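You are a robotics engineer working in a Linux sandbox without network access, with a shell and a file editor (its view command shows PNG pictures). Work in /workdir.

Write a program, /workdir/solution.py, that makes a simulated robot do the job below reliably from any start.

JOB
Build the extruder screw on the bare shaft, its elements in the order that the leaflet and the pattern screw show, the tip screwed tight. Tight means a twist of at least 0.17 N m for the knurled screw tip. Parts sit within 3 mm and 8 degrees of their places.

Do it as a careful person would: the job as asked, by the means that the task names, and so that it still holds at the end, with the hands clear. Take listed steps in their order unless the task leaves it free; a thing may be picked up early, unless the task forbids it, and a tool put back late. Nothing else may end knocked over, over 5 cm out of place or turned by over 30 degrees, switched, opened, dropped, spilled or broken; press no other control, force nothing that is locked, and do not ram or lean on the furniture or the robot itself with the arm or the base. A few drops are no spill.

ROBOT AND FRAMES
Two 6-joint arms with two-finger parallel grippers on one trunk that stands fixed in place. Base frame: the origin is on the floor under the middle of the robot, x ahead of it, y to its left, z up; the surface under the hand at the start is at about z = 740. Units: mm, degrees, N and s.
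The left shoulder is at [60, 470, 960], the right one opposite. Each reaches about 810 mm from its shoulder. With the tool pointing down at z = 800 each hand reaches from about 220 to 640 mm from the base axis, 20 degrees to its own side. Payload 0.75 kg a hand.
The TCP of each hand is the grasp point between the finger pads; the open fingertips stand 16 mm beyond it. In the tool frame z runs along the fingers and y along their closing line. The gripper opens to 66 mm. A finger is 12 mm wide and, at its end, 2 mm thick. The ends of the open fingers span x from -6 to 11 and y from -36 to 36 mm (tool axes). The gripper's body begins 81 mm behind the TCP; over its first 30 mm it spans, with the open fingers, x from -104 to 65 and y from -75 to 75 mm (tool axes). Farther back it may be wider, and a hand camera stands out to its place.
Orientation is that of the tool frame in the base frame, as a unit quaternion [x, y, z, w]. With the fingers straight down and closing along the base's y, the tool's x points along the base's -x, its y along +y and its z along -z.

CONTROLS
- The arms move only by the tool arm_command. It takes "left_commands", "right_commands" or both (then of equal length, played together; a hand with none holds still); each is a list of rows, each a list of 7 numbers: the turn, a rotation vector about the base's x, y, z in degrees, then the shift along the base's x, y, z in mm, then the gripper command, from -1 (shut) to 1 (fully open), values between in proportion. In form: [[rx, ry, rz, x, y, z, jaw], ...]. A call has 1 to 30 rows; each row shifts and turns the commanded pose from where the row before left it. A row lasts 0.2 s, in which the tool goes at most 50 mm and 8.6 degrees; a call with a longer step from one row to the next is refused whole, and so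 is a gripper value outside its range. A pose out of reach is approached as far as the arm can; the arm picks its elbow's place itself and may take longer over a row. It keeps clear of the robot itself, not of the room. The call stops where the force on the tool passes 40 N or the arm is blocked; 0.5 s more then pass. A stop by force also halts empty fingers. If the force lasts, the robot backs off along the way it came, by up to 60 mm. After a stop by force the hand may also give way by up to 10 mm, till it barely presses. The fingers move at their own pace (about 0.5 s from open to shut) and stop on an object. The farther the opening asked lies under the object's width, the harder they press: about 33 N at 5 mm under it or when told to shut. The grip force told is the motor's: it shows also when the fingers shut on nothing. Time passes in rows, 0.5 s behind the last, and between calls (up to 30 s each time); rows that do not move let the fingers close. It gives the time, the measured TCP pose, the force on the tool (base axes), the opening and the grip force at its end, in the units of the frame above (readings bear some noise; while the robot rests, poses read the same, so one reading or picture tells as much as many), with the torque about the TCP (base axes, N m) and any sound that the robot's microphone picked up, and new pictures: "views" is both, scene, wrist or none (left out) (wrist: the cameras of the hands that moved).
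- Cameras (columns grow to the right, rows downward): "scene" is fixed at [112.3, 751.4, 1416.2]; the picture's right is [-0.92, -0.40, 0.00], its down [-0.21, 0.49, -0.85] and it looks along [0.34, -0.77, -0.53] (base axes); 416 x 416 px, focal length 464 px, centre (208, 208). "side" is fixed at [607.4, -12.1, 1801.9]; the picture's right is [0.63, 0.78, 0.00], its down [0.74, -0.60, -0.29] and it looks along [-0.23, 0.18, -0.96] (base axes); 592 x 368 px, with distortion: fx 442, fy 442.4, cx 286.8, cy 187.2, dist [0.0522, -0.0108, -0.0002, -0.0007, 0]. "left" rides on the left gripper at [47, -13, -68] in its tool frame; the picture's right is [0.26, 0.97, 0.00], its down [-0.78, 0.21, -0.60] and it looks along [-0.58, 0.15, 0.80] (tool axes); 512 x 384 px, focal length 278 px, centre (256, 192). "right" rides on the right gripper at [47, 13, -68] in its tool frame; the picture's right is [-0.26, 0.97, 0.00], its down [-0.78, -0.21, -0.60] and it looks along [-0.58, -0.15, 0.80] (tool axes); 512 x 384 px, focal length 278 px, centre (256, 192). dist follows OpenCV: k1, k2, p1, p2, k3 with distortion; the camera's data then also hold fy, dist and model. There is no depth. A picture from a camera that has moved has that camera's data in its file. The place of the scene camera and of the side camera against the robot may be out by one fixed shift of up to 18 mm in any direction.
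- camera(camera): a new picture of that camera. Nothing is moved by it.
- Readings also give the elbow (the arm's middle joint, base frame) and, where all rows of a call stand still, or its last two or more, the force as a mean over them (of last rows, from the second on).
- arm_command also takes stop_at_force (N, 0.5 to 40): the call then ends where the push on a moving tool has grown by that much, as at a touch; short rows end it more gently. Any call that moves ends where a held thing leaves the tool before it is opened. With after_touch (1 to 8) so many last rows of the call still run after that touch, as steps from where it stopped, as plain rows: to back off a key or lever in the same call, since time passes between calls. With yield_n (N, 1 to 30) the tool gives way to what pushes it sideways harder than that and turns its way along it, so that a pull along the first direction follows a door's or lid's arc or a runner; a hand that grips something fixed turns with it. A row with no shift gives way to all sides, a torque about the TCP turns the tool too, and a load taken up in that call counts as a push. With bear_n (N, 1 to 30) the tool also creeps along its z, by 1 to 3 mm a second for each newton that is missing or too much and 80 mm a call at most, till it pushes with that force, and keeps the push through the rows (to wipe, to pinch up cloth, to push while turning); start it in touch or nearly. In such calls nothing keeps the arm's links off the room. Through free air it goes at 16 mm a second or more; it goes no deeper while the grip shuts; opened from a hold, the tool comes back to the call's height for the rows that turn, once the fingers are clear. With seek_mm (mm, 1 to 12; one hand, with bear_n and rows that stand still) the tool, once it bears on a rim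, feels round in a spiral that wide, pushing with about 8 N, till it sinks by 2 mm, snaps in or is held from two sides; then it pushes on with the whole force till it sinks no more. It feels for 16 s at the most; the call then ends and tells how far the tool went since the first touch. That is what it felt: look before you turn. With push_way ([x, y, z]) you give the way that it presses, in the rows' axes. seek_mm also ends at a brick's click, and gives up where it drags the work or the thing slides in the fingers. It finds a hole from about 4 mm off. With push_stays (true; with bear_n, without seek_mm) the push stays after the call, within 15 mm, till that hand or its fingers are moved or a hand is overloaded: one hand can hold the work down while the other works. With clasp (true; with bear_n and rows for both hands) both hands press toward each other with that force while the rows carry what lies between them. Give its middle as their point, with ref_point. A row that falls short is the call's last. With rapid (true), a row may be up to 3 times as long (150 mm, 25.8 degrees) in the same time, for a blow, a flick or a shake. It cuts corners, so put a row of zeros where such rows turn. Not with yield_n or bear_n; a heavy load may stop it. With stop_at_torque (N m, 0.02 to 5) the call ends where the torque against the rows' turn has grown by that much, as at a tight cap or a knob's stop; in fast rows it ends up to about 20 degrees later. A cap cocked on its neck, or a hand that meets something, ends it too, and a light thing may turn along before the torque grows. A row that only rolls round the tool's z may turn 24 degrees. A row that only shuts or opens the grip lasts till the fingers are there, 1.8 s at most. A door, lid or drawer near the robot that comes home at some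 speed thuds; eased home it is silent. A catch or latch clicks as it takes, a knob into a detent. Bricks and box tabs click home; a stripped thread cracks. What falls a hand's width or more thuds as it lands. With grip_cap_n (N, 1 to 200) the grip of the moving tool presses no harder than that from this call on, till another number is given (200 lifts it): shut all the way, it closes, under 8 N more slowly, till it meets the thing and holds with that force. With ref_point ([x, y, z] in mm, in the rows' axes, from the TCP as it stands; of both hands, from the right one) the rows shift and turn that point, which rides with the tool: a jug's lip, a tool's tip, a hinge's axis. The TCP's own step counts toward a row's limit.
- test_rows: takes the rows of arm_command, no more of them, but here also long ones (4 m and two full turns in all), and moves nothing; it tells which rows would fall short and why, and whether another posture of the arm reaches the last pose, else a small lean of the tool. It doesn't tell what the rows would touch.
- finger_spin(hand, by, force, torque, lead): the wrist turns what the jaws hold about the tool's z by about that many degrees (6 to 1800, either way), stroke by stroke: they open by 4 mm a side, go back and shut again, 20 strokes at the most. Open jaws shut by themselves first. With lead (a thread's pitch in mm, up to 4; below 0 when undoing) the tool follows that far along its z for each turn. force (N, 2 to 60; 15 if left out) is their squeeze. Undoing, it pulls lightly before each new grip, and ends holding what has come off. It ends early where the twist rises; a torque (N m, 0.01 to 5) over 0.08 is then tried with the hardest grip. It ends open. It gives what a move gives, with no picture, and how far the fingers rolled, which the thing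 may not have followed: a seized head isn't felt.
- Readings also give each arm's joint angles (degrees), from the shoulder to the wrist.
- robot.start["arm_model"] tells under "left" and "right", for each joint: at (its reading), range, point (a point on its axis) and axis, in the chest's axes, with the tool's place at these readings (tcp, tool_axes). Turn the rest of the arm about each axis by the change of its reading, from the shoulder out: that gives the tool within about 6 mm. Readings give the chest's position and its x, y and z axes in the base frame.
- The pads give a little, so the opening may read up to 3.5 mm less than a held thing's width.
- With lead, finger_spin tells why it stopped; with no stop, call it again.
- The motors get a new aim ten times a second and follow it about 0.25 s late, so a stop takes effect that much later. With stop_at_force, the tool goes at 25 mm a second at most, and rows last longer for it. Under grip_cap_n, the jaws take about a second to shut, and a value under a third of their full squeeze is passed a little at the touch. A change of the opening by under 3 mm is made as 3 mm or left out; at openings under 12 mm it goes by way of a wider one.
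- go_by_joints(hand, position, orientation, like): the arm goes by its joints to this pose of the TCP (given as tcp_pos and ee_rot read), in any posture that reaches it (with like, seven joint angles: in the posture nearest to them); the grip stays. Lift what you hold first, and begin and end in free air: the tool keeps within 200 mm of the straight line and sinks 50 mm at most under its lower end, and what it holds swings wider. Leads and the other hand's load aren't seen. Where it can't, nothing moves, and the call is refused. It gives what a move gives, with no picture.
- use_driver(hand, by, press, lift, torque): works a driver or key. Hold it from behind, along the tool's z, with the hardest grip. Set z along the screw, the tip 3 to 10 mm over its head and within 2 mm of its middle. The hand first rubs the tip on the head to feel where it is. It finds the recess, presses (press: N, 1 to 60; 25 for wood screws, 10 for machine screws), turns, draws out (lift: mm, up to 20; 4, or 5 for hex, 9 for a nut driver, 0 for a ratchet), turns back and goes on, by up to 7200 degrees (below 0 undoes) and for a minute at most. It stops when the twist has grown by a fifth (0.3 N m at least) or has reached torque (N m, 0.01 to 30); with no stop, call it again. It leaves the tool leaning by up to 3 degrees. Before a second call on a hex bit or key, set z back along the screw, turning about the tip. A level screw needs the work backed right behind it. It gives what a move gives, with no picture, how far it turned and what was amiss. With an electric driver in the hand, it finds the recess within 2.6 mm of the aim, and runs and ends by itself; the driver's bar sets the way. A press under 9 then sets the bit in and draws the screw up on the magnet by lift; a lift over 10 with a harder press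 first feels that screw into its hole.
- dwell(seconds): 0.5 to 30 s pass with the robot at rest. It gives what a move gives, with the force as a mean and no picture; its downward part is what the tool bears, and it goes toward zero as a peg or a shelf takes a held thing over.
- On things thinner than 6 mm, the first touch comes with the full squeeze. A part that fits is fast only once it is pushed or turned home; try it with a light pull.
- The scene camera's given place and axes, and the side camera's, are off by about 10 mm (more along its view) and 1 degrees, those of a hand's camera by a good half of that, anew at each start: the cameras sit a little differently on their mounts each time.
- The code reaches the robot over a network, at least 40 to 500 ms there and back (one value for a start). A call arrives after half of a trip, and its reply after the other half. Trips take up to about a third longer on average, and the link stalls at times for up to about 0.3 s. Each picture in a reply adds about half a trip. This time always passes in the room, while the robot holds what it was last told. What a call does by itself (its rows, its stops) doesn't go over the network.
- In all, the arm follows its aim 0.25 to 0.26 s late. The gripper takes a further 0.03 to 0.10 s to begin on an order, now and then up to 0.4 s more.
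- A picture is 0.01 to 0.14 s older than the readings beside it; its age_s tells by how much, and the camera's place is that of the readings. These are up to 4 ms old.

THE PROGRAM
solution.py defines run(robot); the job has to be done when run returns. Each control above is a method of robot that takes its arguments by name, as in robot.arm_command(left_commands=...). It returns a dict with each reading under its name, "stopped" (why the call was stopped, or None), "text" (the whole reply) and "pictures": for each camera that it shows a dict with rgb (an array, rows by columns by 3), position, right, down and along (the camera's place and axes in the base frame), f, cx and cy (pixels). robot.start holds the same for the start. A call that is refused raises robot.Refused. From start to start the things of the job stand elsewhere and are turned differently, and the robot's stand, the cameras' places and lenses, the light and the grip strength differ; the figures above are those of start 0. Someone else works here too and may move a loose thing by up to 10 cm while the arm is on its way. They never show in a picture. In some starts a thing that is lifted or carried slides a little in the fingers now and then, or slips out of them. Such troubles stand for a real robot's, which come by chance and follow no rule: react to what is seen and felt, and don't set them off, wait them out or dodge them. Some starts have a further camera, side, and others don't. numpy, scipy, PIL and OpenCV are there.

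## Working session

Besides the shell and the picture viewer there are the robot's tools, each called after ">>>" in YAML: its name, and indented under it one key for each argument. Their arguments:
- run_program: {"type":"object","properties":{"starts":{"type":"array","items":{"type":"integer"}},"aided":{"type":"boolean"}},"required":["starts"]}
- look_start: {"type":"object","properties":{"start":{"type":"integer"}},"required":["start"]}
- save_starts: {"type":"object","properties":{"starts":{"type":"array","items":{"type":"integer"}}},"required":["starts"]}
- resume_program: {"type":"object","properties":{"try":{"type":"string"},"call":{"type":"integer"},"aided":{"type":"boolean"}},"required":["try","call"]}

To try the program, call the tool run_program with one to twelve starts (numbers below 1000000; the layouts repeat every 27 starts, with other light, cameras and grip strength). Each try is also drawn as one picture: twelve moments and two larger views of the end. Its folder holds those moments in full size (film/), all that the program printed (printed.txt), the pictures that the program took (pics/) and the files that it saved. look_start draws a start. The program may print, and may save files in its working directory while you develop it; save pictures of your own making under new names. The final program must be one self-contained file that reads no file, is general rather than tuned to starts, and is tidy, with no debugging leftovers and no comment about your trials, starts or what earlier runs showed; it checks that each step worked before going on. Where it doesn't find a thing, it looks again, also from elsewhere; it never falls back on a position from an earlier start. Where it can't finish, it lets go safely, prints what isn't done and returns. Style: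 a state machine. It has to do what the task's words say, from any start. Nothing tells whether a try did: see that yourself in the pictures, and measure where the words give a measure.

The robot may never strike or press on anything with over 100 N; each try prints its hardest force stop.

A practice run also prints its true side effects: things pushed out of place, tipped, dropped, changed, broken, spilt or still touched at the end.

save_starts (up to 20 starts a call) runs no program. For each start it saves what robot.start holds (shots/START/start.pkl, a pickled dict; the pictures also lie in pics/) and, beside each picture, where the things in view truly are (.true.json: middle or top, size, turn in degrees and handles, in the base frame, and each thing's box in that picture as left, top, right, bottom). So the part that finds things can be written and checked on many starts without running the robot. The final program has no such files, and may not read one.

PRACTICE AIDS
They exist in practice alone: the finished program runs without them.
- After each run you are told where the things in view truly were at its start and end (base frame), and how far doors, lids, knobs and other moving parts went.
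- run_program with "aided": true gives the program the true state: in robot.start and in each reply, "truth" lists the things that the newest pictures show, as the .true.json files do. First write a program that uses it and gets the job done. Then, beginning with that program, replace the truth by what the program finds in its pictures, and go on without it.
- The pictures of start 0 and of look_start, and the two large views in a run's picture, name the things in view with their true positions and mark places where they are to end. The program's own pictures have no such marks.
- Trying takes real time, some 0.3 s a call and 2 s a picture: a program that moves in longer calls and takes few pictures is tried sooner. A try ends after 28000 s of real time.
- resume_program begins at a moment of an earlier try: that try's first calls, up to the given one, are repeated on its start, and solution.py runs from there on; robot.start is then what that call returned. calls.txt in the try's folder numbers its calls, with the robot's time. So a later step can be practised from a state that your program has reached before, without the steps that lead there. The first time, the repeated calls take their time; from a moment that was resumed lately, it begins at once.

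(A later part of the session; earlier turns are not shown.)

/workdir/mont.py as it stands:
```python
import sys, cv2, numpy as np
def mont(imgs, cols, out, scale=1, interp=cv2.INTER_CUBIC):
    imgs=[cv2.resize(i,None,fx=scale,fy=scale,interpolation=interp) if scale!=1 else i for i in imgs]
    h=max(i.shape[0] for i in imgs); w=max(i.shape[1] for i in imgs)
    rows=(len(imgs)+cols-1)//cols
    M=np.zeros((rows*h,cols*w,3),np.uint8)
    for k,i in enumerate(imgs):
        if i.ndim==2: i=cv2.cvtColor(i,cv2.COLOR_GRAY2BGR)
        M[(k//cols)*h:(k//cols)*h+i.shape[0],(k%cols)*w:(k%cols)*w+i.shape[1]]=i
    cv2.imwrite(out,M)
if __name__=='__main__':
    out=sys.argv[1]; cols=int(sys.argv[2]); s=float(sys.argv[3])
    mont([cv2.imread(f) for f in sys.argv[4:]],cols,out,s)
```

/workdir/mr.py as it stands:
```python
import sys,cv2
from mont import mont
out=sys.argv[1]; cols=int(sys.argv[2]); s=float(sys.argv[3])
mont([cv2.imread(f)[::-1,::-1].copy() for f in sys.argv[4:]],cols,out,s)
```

>>> run_program:
  starts: [0]
  aided: true

```text
start 0: the program ran to its end; ended at 90 s after 73 calls; force stops 1, the hardest at 46 N; side effects: none; picture: runs/004_start0/film.png
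truly, at the start (base frame, mm): feed element middle [485.0, 143.0, 752.0], turned -129.0 degrees; feed element middle [300.0, 29.0, 752.0], turned 28.0 degrees; metering element middle [443.0, 315.0, 748.0], turned -72.0 degrees; kneading block middle [337.0, 249.0, 750.0], turned 27.0 degrees; kneading block middle [227.0, 26.0, 750.0], turned 66.0 degrees; reverse element middle [366.0, -90.0, 746.0], turned 53.0 degrees; feed element middle [403.0, -23.0, 752.0], turned -144.0 degrees; metering element middle [404.0, 208.0, 748.0], turned -106.0 degrees; toothed mixer middle [258.0, 171.0, 747.0], turned 8.0 degrees; metering element middle [476.0, 37.0, 748.0], turned 91.0 degrees; metering element middle [533.0, 159.0, 748.0], turned -173.0 degrees; knurled screw tip middle [474.0, -197.0, 752.0], turned -162.0 degrees
truly, at the end (base frame, mm): feed element middle [485.0, 143.0, 752.0], turned -129.0 degrees; feed element middle [300.0, 29.0, 752.0], turned 28.0 degrees; metering element middle [443.0, 315.0, 748.0], turned -72.0 degrees; kneading block middle [337.0, 249.0, 750.0], turned 27.0 degrees; kneading block middle [227.0, 26.0, 750.0], turned 66.0 degrees; reverse element middle [366.0, -90.0, 746.0], turned 53.0 degrees; feed element middle [403.0, -23.0, 752.0], turned -144.0 degrees; metering element middle [404.0, 208.0, 748.0], turned -106.0 degrees; toothed mixer middle [258.0, 171.0, 747.0], turned 8.0 degrees; metering element middle [476.0, 37.0, 748.0], turned 91.0 degrees; metering element middle [533.0, 159.0, 748.0], turned -173.0 degrees; knurled screw tip middle [474.0, -197.0, 752.0], turned -162.0 degrees
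d [ 474. -197. 1000.] err [-3.2 -1.  -1.2] rot [ 0.2  0.2 -0.2] F [-9.8, -6.1, -3.7] None j [33.4, 28.0, 0.0, 61.7, 0.3, 90.5, 33.5]
right cmd [ 474. -197.  830.] err [-2.2 -1.5  4.4] rot [ 0.5 -0.2 -0.2] F [1.7, 1.5, 3.3] None j [33.3, 35.8, 0.0, 80.8, 0.4, 63.0, 33.3]
right cmd [ 474. -197.  790.] err [-2.8 -1.5  5.1] rot [ 0.5 -0.2 -0.2] F [1.4, 0.9, 3.9] None j [33.3, 39.5, 0.0, 82.4, 0.4, 57.7, 33.3]
right cmd [ 474. -197.  790.] err [-5.3 -3.3  1.1] rot [ 0.4  1.  -0.4] F [-5.8, -3.7, 1.2] None j [33.1, 40.0, 0.0, 82.4, 1.0, 58.2, -12.0]
right cmd [ 474. -197.  790.] err [-5.4 -3.7  1.1] rot [ 0.   1.8 -0.3] F [-9.0, -5.7, 0.4] None j [33.0, 40.5, 0.0, 81.5, 1.1, 59.5, -57.3]
right cmd [ 474. -197.  790.] err [-4.2 -4.9  0.8] rot [-0.8  1.9 -0.5] F [-4.3, -2.7, 2.1] None j [33.0, 40.9, 0.0, 80.7, 0.4, 60.4, -101.7]
right cmd [ 474. -197.  790.] err [-3.7 -2.8 -2.7] rot [0.2 1.3 0. ] F [7.7, 5.0, 0.0] None j [33.0, 40.9, 0.0, 81.5, 1.1, 58.7, -12.7]
right cmd [ 474. -197.  790.] err [-3.8 -5.3 -5.8] rot [-0.5  0.6 -0. ] F [3.9, 1.9, -2.7] None j [33.2, 40.9, 0.0, 82.3, -0.2, 57.6, 78.3]
right cmd [ 474. -197.  800.] err [-3.7 -2.3 -0.3] rot [-0.1  0.4 -0.7] F [-16.4, -7.8, 1.6] None j [27.0, 67.3, 0.0, 34.2, 17.0, 110.8, 29.1]
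right cmd [366. -90. 800.] err [ -6.4  -5.8 -12.3] rot [-1.1  1.3  0.1] F [14.5, 13.0, -5.4] None j [41.9, 59.2, 0.0, 53.5, 23.4, 96.8, 38.7]
right cmd [366. -90. 790.] err [-5.  -5.5 -9.7] rot [-0.8  1.1  0.1] F [7.7, 9.6, -4.4] None j [51.0, 40.0, 0.0, 84.7, 0.5, 56.5, 50.6]
right cmd [403. -23. 800.] err [-2.5 -6.5 -1.6] rot [0.  0.2 0.1] F [-8.4, -11.7, 1.9] None j [52.2, 52.3, 0.0, 56.8, 0.3, 71.1, 52.0]
right cmd [ 300. -100.  820.] err [-2.3 -4.7 -7.2] rot [-0.8  0.7  0.2] F [6.4, 9.8, -4.2] None j [56.9, 29.4, 0.0, 97.4, 0.2, 54.2, 56.6]
right cmd [ 300. -300. 1100.] err [ 0.  -0.9 -4.7] rot [-0.3  0.9  0. ] F [-0.4, -0.3, -5.4] None j [35.0, -11.6, 0.0, 96.0, 0.3, 96.5, 35.0]
left cmd [ 258.  171. 1100.] err [-3.3  1.4 34.7] rot [ 0.2 -6.3 -0.5] F [-2.9, 6.9, -7.2] None j [59.9, -1.1, 0.0, 77.2, -5.7, 100.9, 58.2]
left cmd [258. 171. 790.] err [-2.2  2.5 39. ] rot [-0.1 -6.8 -0.2] F [0.3, -1.9, 3.9] None j [59.8, 13.6, 0.0, 120.8, -8.5, 42.4, 65.6]
left cmd [258. 171. 790.] err [-5.4  5.  36.6] rot [-4.8 -4.3  0.2] F [-5.7, 6.2, 1.4] None j [54.8, 25.2, 0.0, 104.1, 3.7, 69.0, 8.0]
left cmd [ 258.  171. 1100.] err [-1.9  0.4 28.8] rot [ 1.  -5.8 -0.3] F [-0.5, 1.6, -3.3] None j [59.8, -0.4, 0.0, 77.5, -5.6, 100.9, 58.2]
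```

```bash
cd /workdir; R=$(ls -d runs/* | tail -1); echo $R; P=$R/pics; ls $P/*.png | xargs -n1 basename | tr '\n' ' '; F=($(ls $P/*.png | tail -n +5)); python3 mr.py tmp/a.png 3 1.3 ${F[@]:0:12};  python3 mr.py tmp/b.png 3 1.3 ${F[@]:12:6}; python3 mr.py tmp/c.png 3 1.3 ${F[@]:19:12}
```

```text
runs/004_start0
000_left.png 000_right.png 000_scene.png 000_side.png 003_left.png 006_left.png 008_left.png 010_left.png 013_left.png 016_left.png 018_left.png 022_left.png 025_left.png 028_left.png 030_left.png 034_left.png 037_left.png 040_left.png 042_left.png 044_left.png 047_left.png 049_left.png 053_right.png 055_right.png 057_right.png 060_right.png 062_right.png 064_right.png 068_right.png 071_right.png 073_right.png 075_right.png 078_right.png 084_left.png 087_left.png 
```

```bash
cd /workdir; head -24 runs/004_start0/printed.txt | cut -c1-220
```

```text
right cmd [ 300. -300. 1100.] err [1.1 0.3 3.1] rot [ 0.   0.5 -0.2] F [6.1, 5.2, 5.1] None j [35.1, -11.4, 0.0, 94.3, 0.3, 97.5, 35.2]
left cmd [ 393.   96. 1060.] err [-1.8 -0.1 -1.6] rot [0.2 0.2 0. ] F [-9.1, 10.8, -5.7] None j [48.5, 32.3, 0.0, 43.0, 0.0, 105.1, 48.5]
left cmd [ 393.   96. 1020.] err [ -0.7  -1.3 -10.9] rot [1.1 1.  0. ] F [11.6, -13.0, 2.1] None j [48.5, 31.5, 0.0, 54.0, 0.0, 96.1, 48.4]
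left cmd [ 393.   96. 1020.] err [ -1.8  -0.6 -11.1] rot [0.8 1.4 0.2] F [3.9, -4.4, 0.3] None j [48.3, 31.2, 0.0, 54.4, 0.5, 96.0, 3.6]
left cmd [ 393.   96. 1020.] err [-1.3  0.5 -5.5] rot [0.6 1.7 0.4] F [-6.3, 7.7, -4.3] None j [48.0, 31.2, 0.0, 53.4, 0.9, 97.0, -41.6]
left cmd [ 393.   96. 1020.] err [-0.9  2.  -1.2] rot [1.  1.7 0.5] F [-9.1, 9.8, -4.8] None j [48.0, 31.4, 0.0, 52.2, 0.5, 98.3, -86.5]
left cmd [ 393.   96. 1020.] err [  0.7   0.4 -11.6] rot [1.2 0.7 0. ] F [7.9, -7.7, 0.0] None j [48.3, 31.3, 0.0, 54.5, -0.2, 95.7, 93.2]
left cmd [ 393.   96. 1020.] err [-0.2  2.4 -6.5] rot [1.9 0.5 0. ] F [-5.5, 6.2, -4.6] None j [48.5, 31.2, 0.0, 53.6, -0.9, 96.9, 138.4]
left cmd [ 393.   96. 1020.] err [ -0.4  -0.7 -10.8] rot [1.1 0.6 0.3] F [4.5, -5.8, -0.6] None j [48.5, 31.2, 0.0, 54.4, -0.3, 95.7, 48.8]
left cmd [ 393.   96. 1020.] err [-1.2  1.2 -3.2] rot [0.4 0.1 0.3] F [-10.8, 10.3, -4.6] None j [43.0, 46.7, 0.0, 27.6, 15.5, 120.1, 49.4]
left cmd [ 393.   96. 1020.] err [ -0.2  -0.6 -10.1] rot [ 0.8  1.  -0.2] F [11.0, -12.5, 2.7] None j [48.3, 31.4, 0.0, 54.0, 0.3, 96.1, 48.1]
left cmd [ 333.   96. 1020.] err [-1.8 -1.5 -7.5] rot [ 1.1  0.7 -0.5] F [4.7, -10.0, 0.9] None j [65.3, 12.0, 0.0, 88.3, -28.6, 69.7, 72.2]
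left cmd [353.  96. 970.] err [-2.5  0.2  3.3] rot [-0.4 -0.  -0.5] F [-0.3, -1.2, 3.9] None j [62.9, 14.3, 0.0, 93.1, -30.3, 61.1, 74.8]
left cmd [353. 136. 970.] err [-1.5  0.4 -5.2] rot [ 0.7  1.1 -0.5] F [6.2, -6.6, -0.5] None j [49.6, 2.2, 0.0, 110.9, -2.8, 38.2, 6.0]
left cmd [333. 176. 970.] err [-1.9 -1.1 -3. ] rot [ 0.3  1.1 -0.5] F [5.5, -5.9, -0.4] None j [47.7, -5.6, 0.0, 119.7, -1.0, 36.9, 3.0]
left cmd [333. 176. 830.] err [-5.8  4.2 34.5] rot [-4.5 -4.1 -0.2] F [-6.0, 7.3, 4.1] stopped in row 5 (left hand): the force on the tool passed its limit at 46 N (the readings are from after the stop); the commanded po
left cmd [333. 296. 830.] err [-4.5  2.4 33.7] rot [-4.3 -3.5 -0.3] F [6.0, -3.9, -1.7] None j [31.5, 2.4, 0.0, 128.1, 2.6, 44.2, -15.6]
left cmd [300. 400. 900.] err [-3.7 -0.2 36.4] rot [-0.2 -6.3 -0.6] F [5.7, -2.7, -0.1] None j [17.9, -19.9, 0.0, 135.1, -2.0, 58.8, 18.2]
left cmd [300. 400. 900.] err [-4.3  0.7 36.4] rot [-0.1 -6.2 -0.6] F [4.1, -1.6, -0.9] None j [17.8, -20.0, 0.0, 135.1, -2.0, 59.0, 18.1]
0.5 50.0
left cmd [300. 400. 900.] err [-4.4  1.2 36.3] rot [-0.1 -6.2 -0.5] F [3.2, -1.1, -1.2] None j [17.7, -20.0, 0.0, 135.1, -2.0, 59.1, 18.1]
0.2 40.0
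left cmd [300. 400. 900.] err [-4.3  1.4 36.4] rot [-0.1 -6.1 -0.6] F [0.9, -0.8, -1.4] None j [17.7, -20.0, 0.0, 135.1, -2.0, 59.1, 18.0]
-0.2 26.0
```

View /workdir/tmp/a.png

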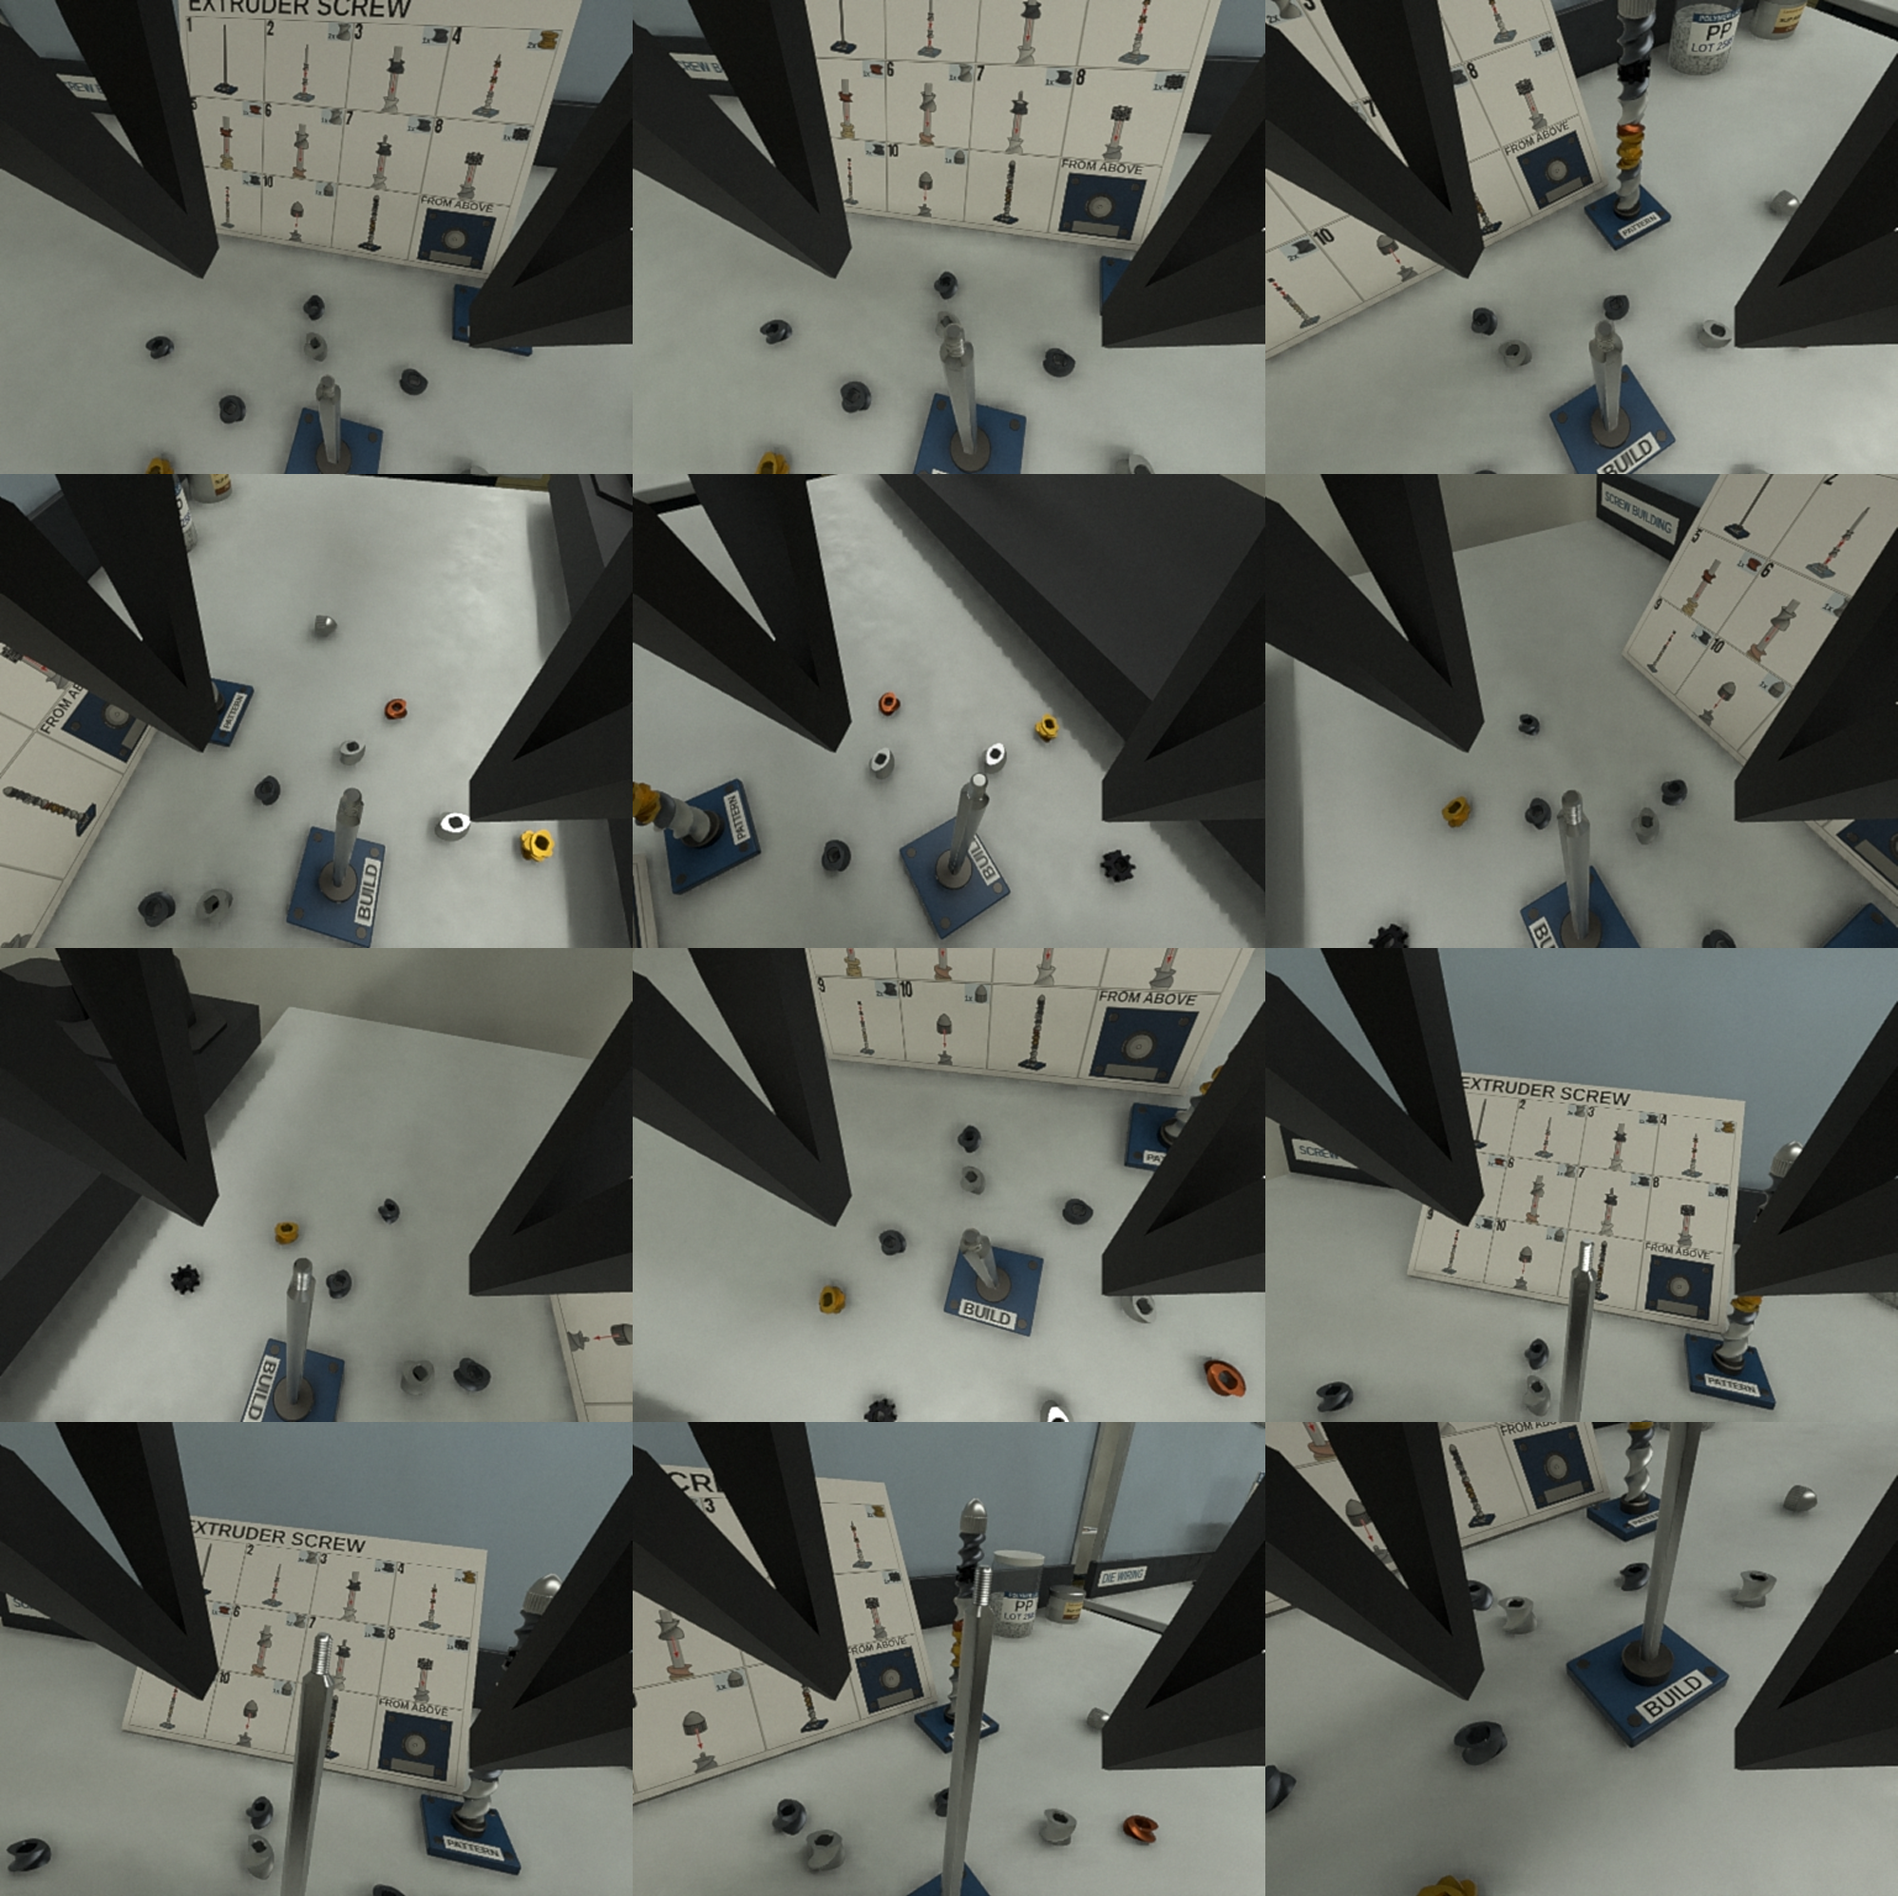

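View /workdir/tmp/b.png

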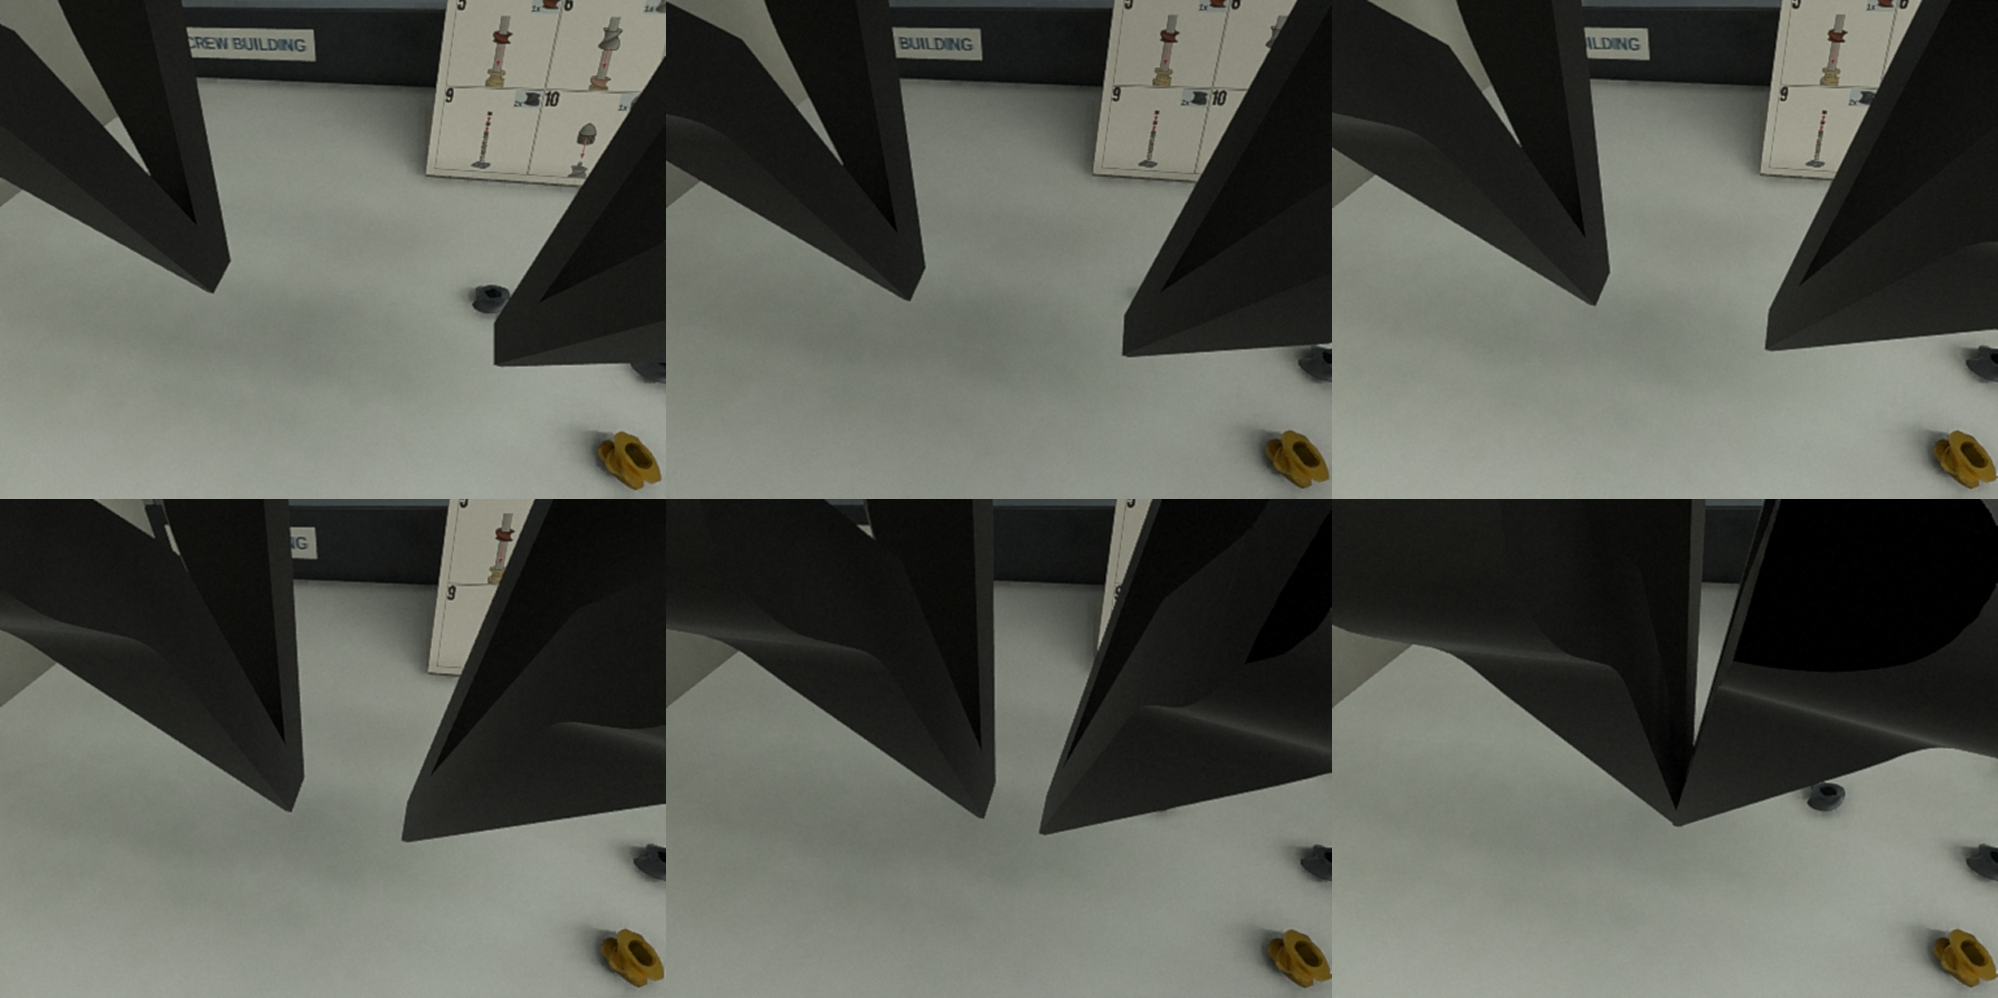

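View /workdir/tmp/c.png

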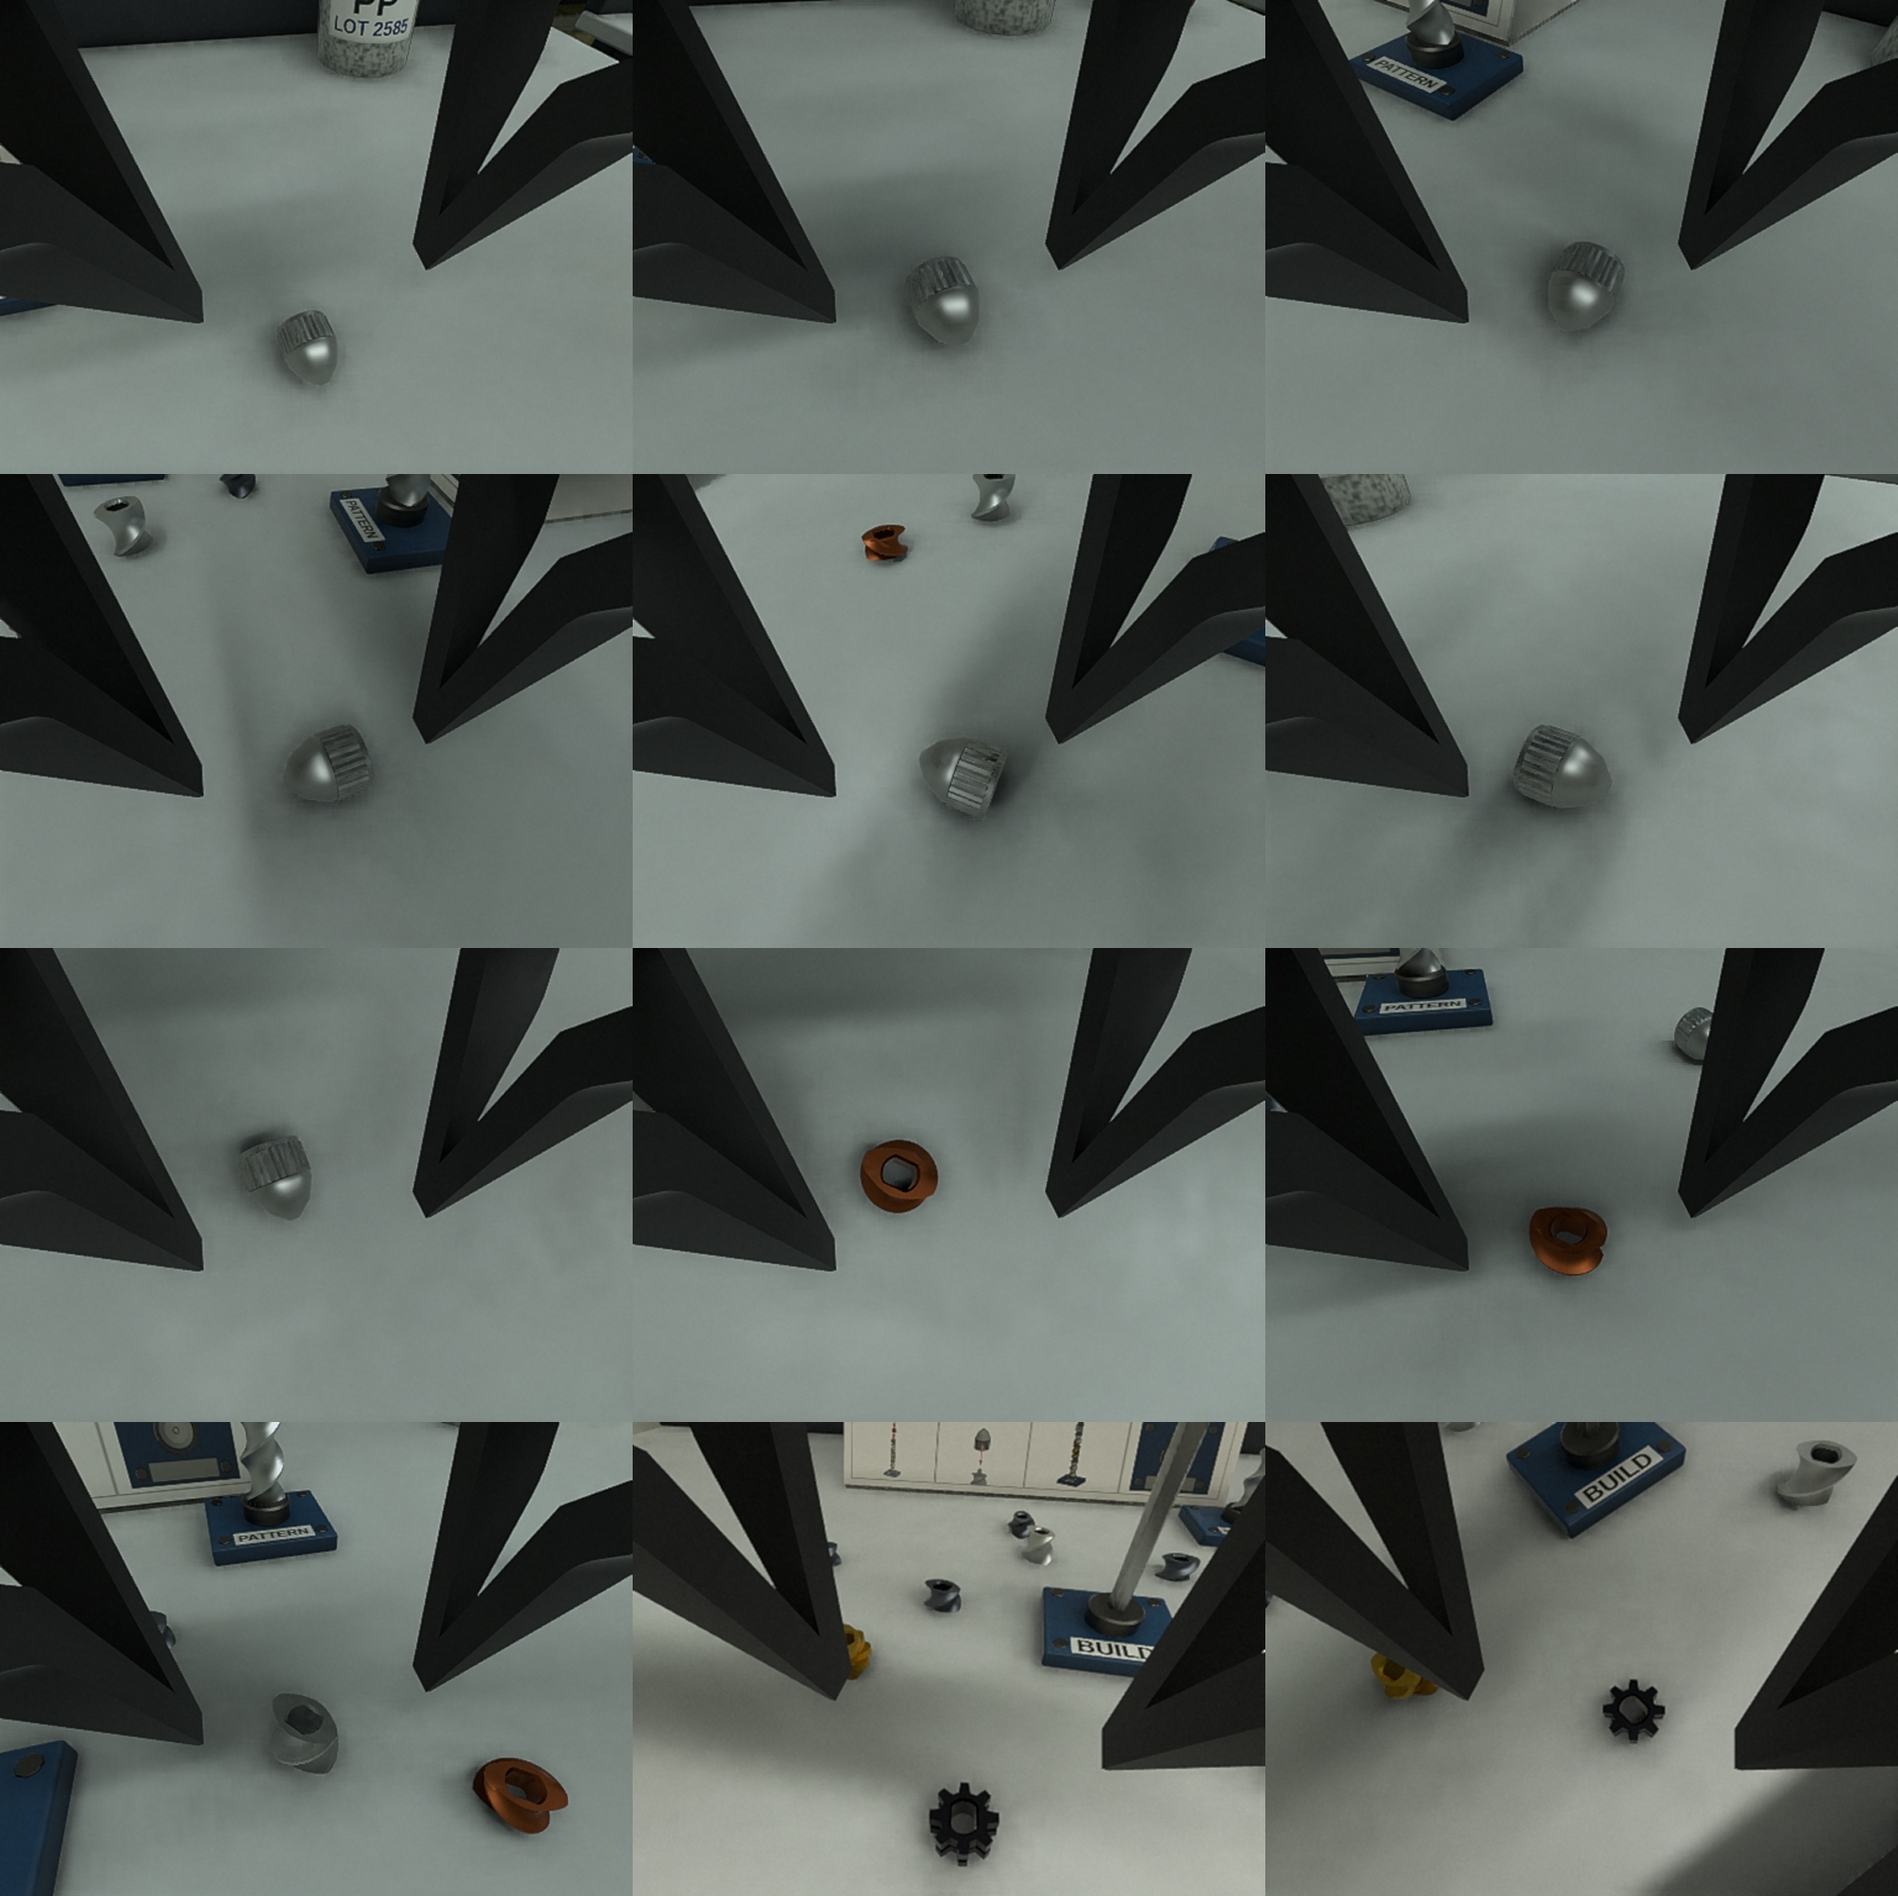

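```bash
cd /workdir; cat > crop.py <<'E'
import cv2,numpy as np
from mont import mont
def crop(f,u,v,r,size=440,rot=True,norm=True):
    im=cv2.imread(f) if isinstance(f,str) else f
    if rot: im=im[::-1,::-1]
    c=cv2.getRectSubPix(np.ascontiguousarray(im),(2*r,2*r),(u,v)).astype(np.float32)
    if norm:
        lo,hi=np.percentile(c,0.5),np.percentile(c,99.5); c=(c-lo)/(hi-lo)*255
    return cv2.resize(np.clip(c,0,255).astype(np.uint8),(size,size),interpolation=cv2.INTER_CUBIC)
E
python3 - <<'E'
from crop import *
P='runs/004_start0/pics/'; Q='runs/003_start0/pics/'
k=512/644
ims=[crop(P+'028_left.png',326*k,(1700-1447)*k,36),crop(P+'030_left.png',(998-644)*k,(1630-1447)*k,36),crop(P+'006_left.png',(972-644)*k,352*k,30),crop(P+'013_left.png',(993-644)*k,(810-482)*k,30),
crop(Q+'027_left.png',(1470-922)/1.8,372/1.8,36),crop(Q+'029_left.png',557/1.8,(1063-691)/1.8,36),crop(P+'071_right.png',(914-644)*k,(1197-965)*k,40),crop(P+'087_left.png',(1662-1288)*k,(1742-1447)*k,32),
crop(P+'075_right.png',310*k,(1765-1447)*k,42),crop(P+'084_left.png',(982-644)*k,(1857-1447)*k,40),crop(P+'062_right.png',(981-644)*k,(790-482)*k,44),crop(Q+'025_left.png',492/1.8,482/1.8,42)]
mont(ims,4,'tmp/a.png')
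E
```

```text
(no output)
```

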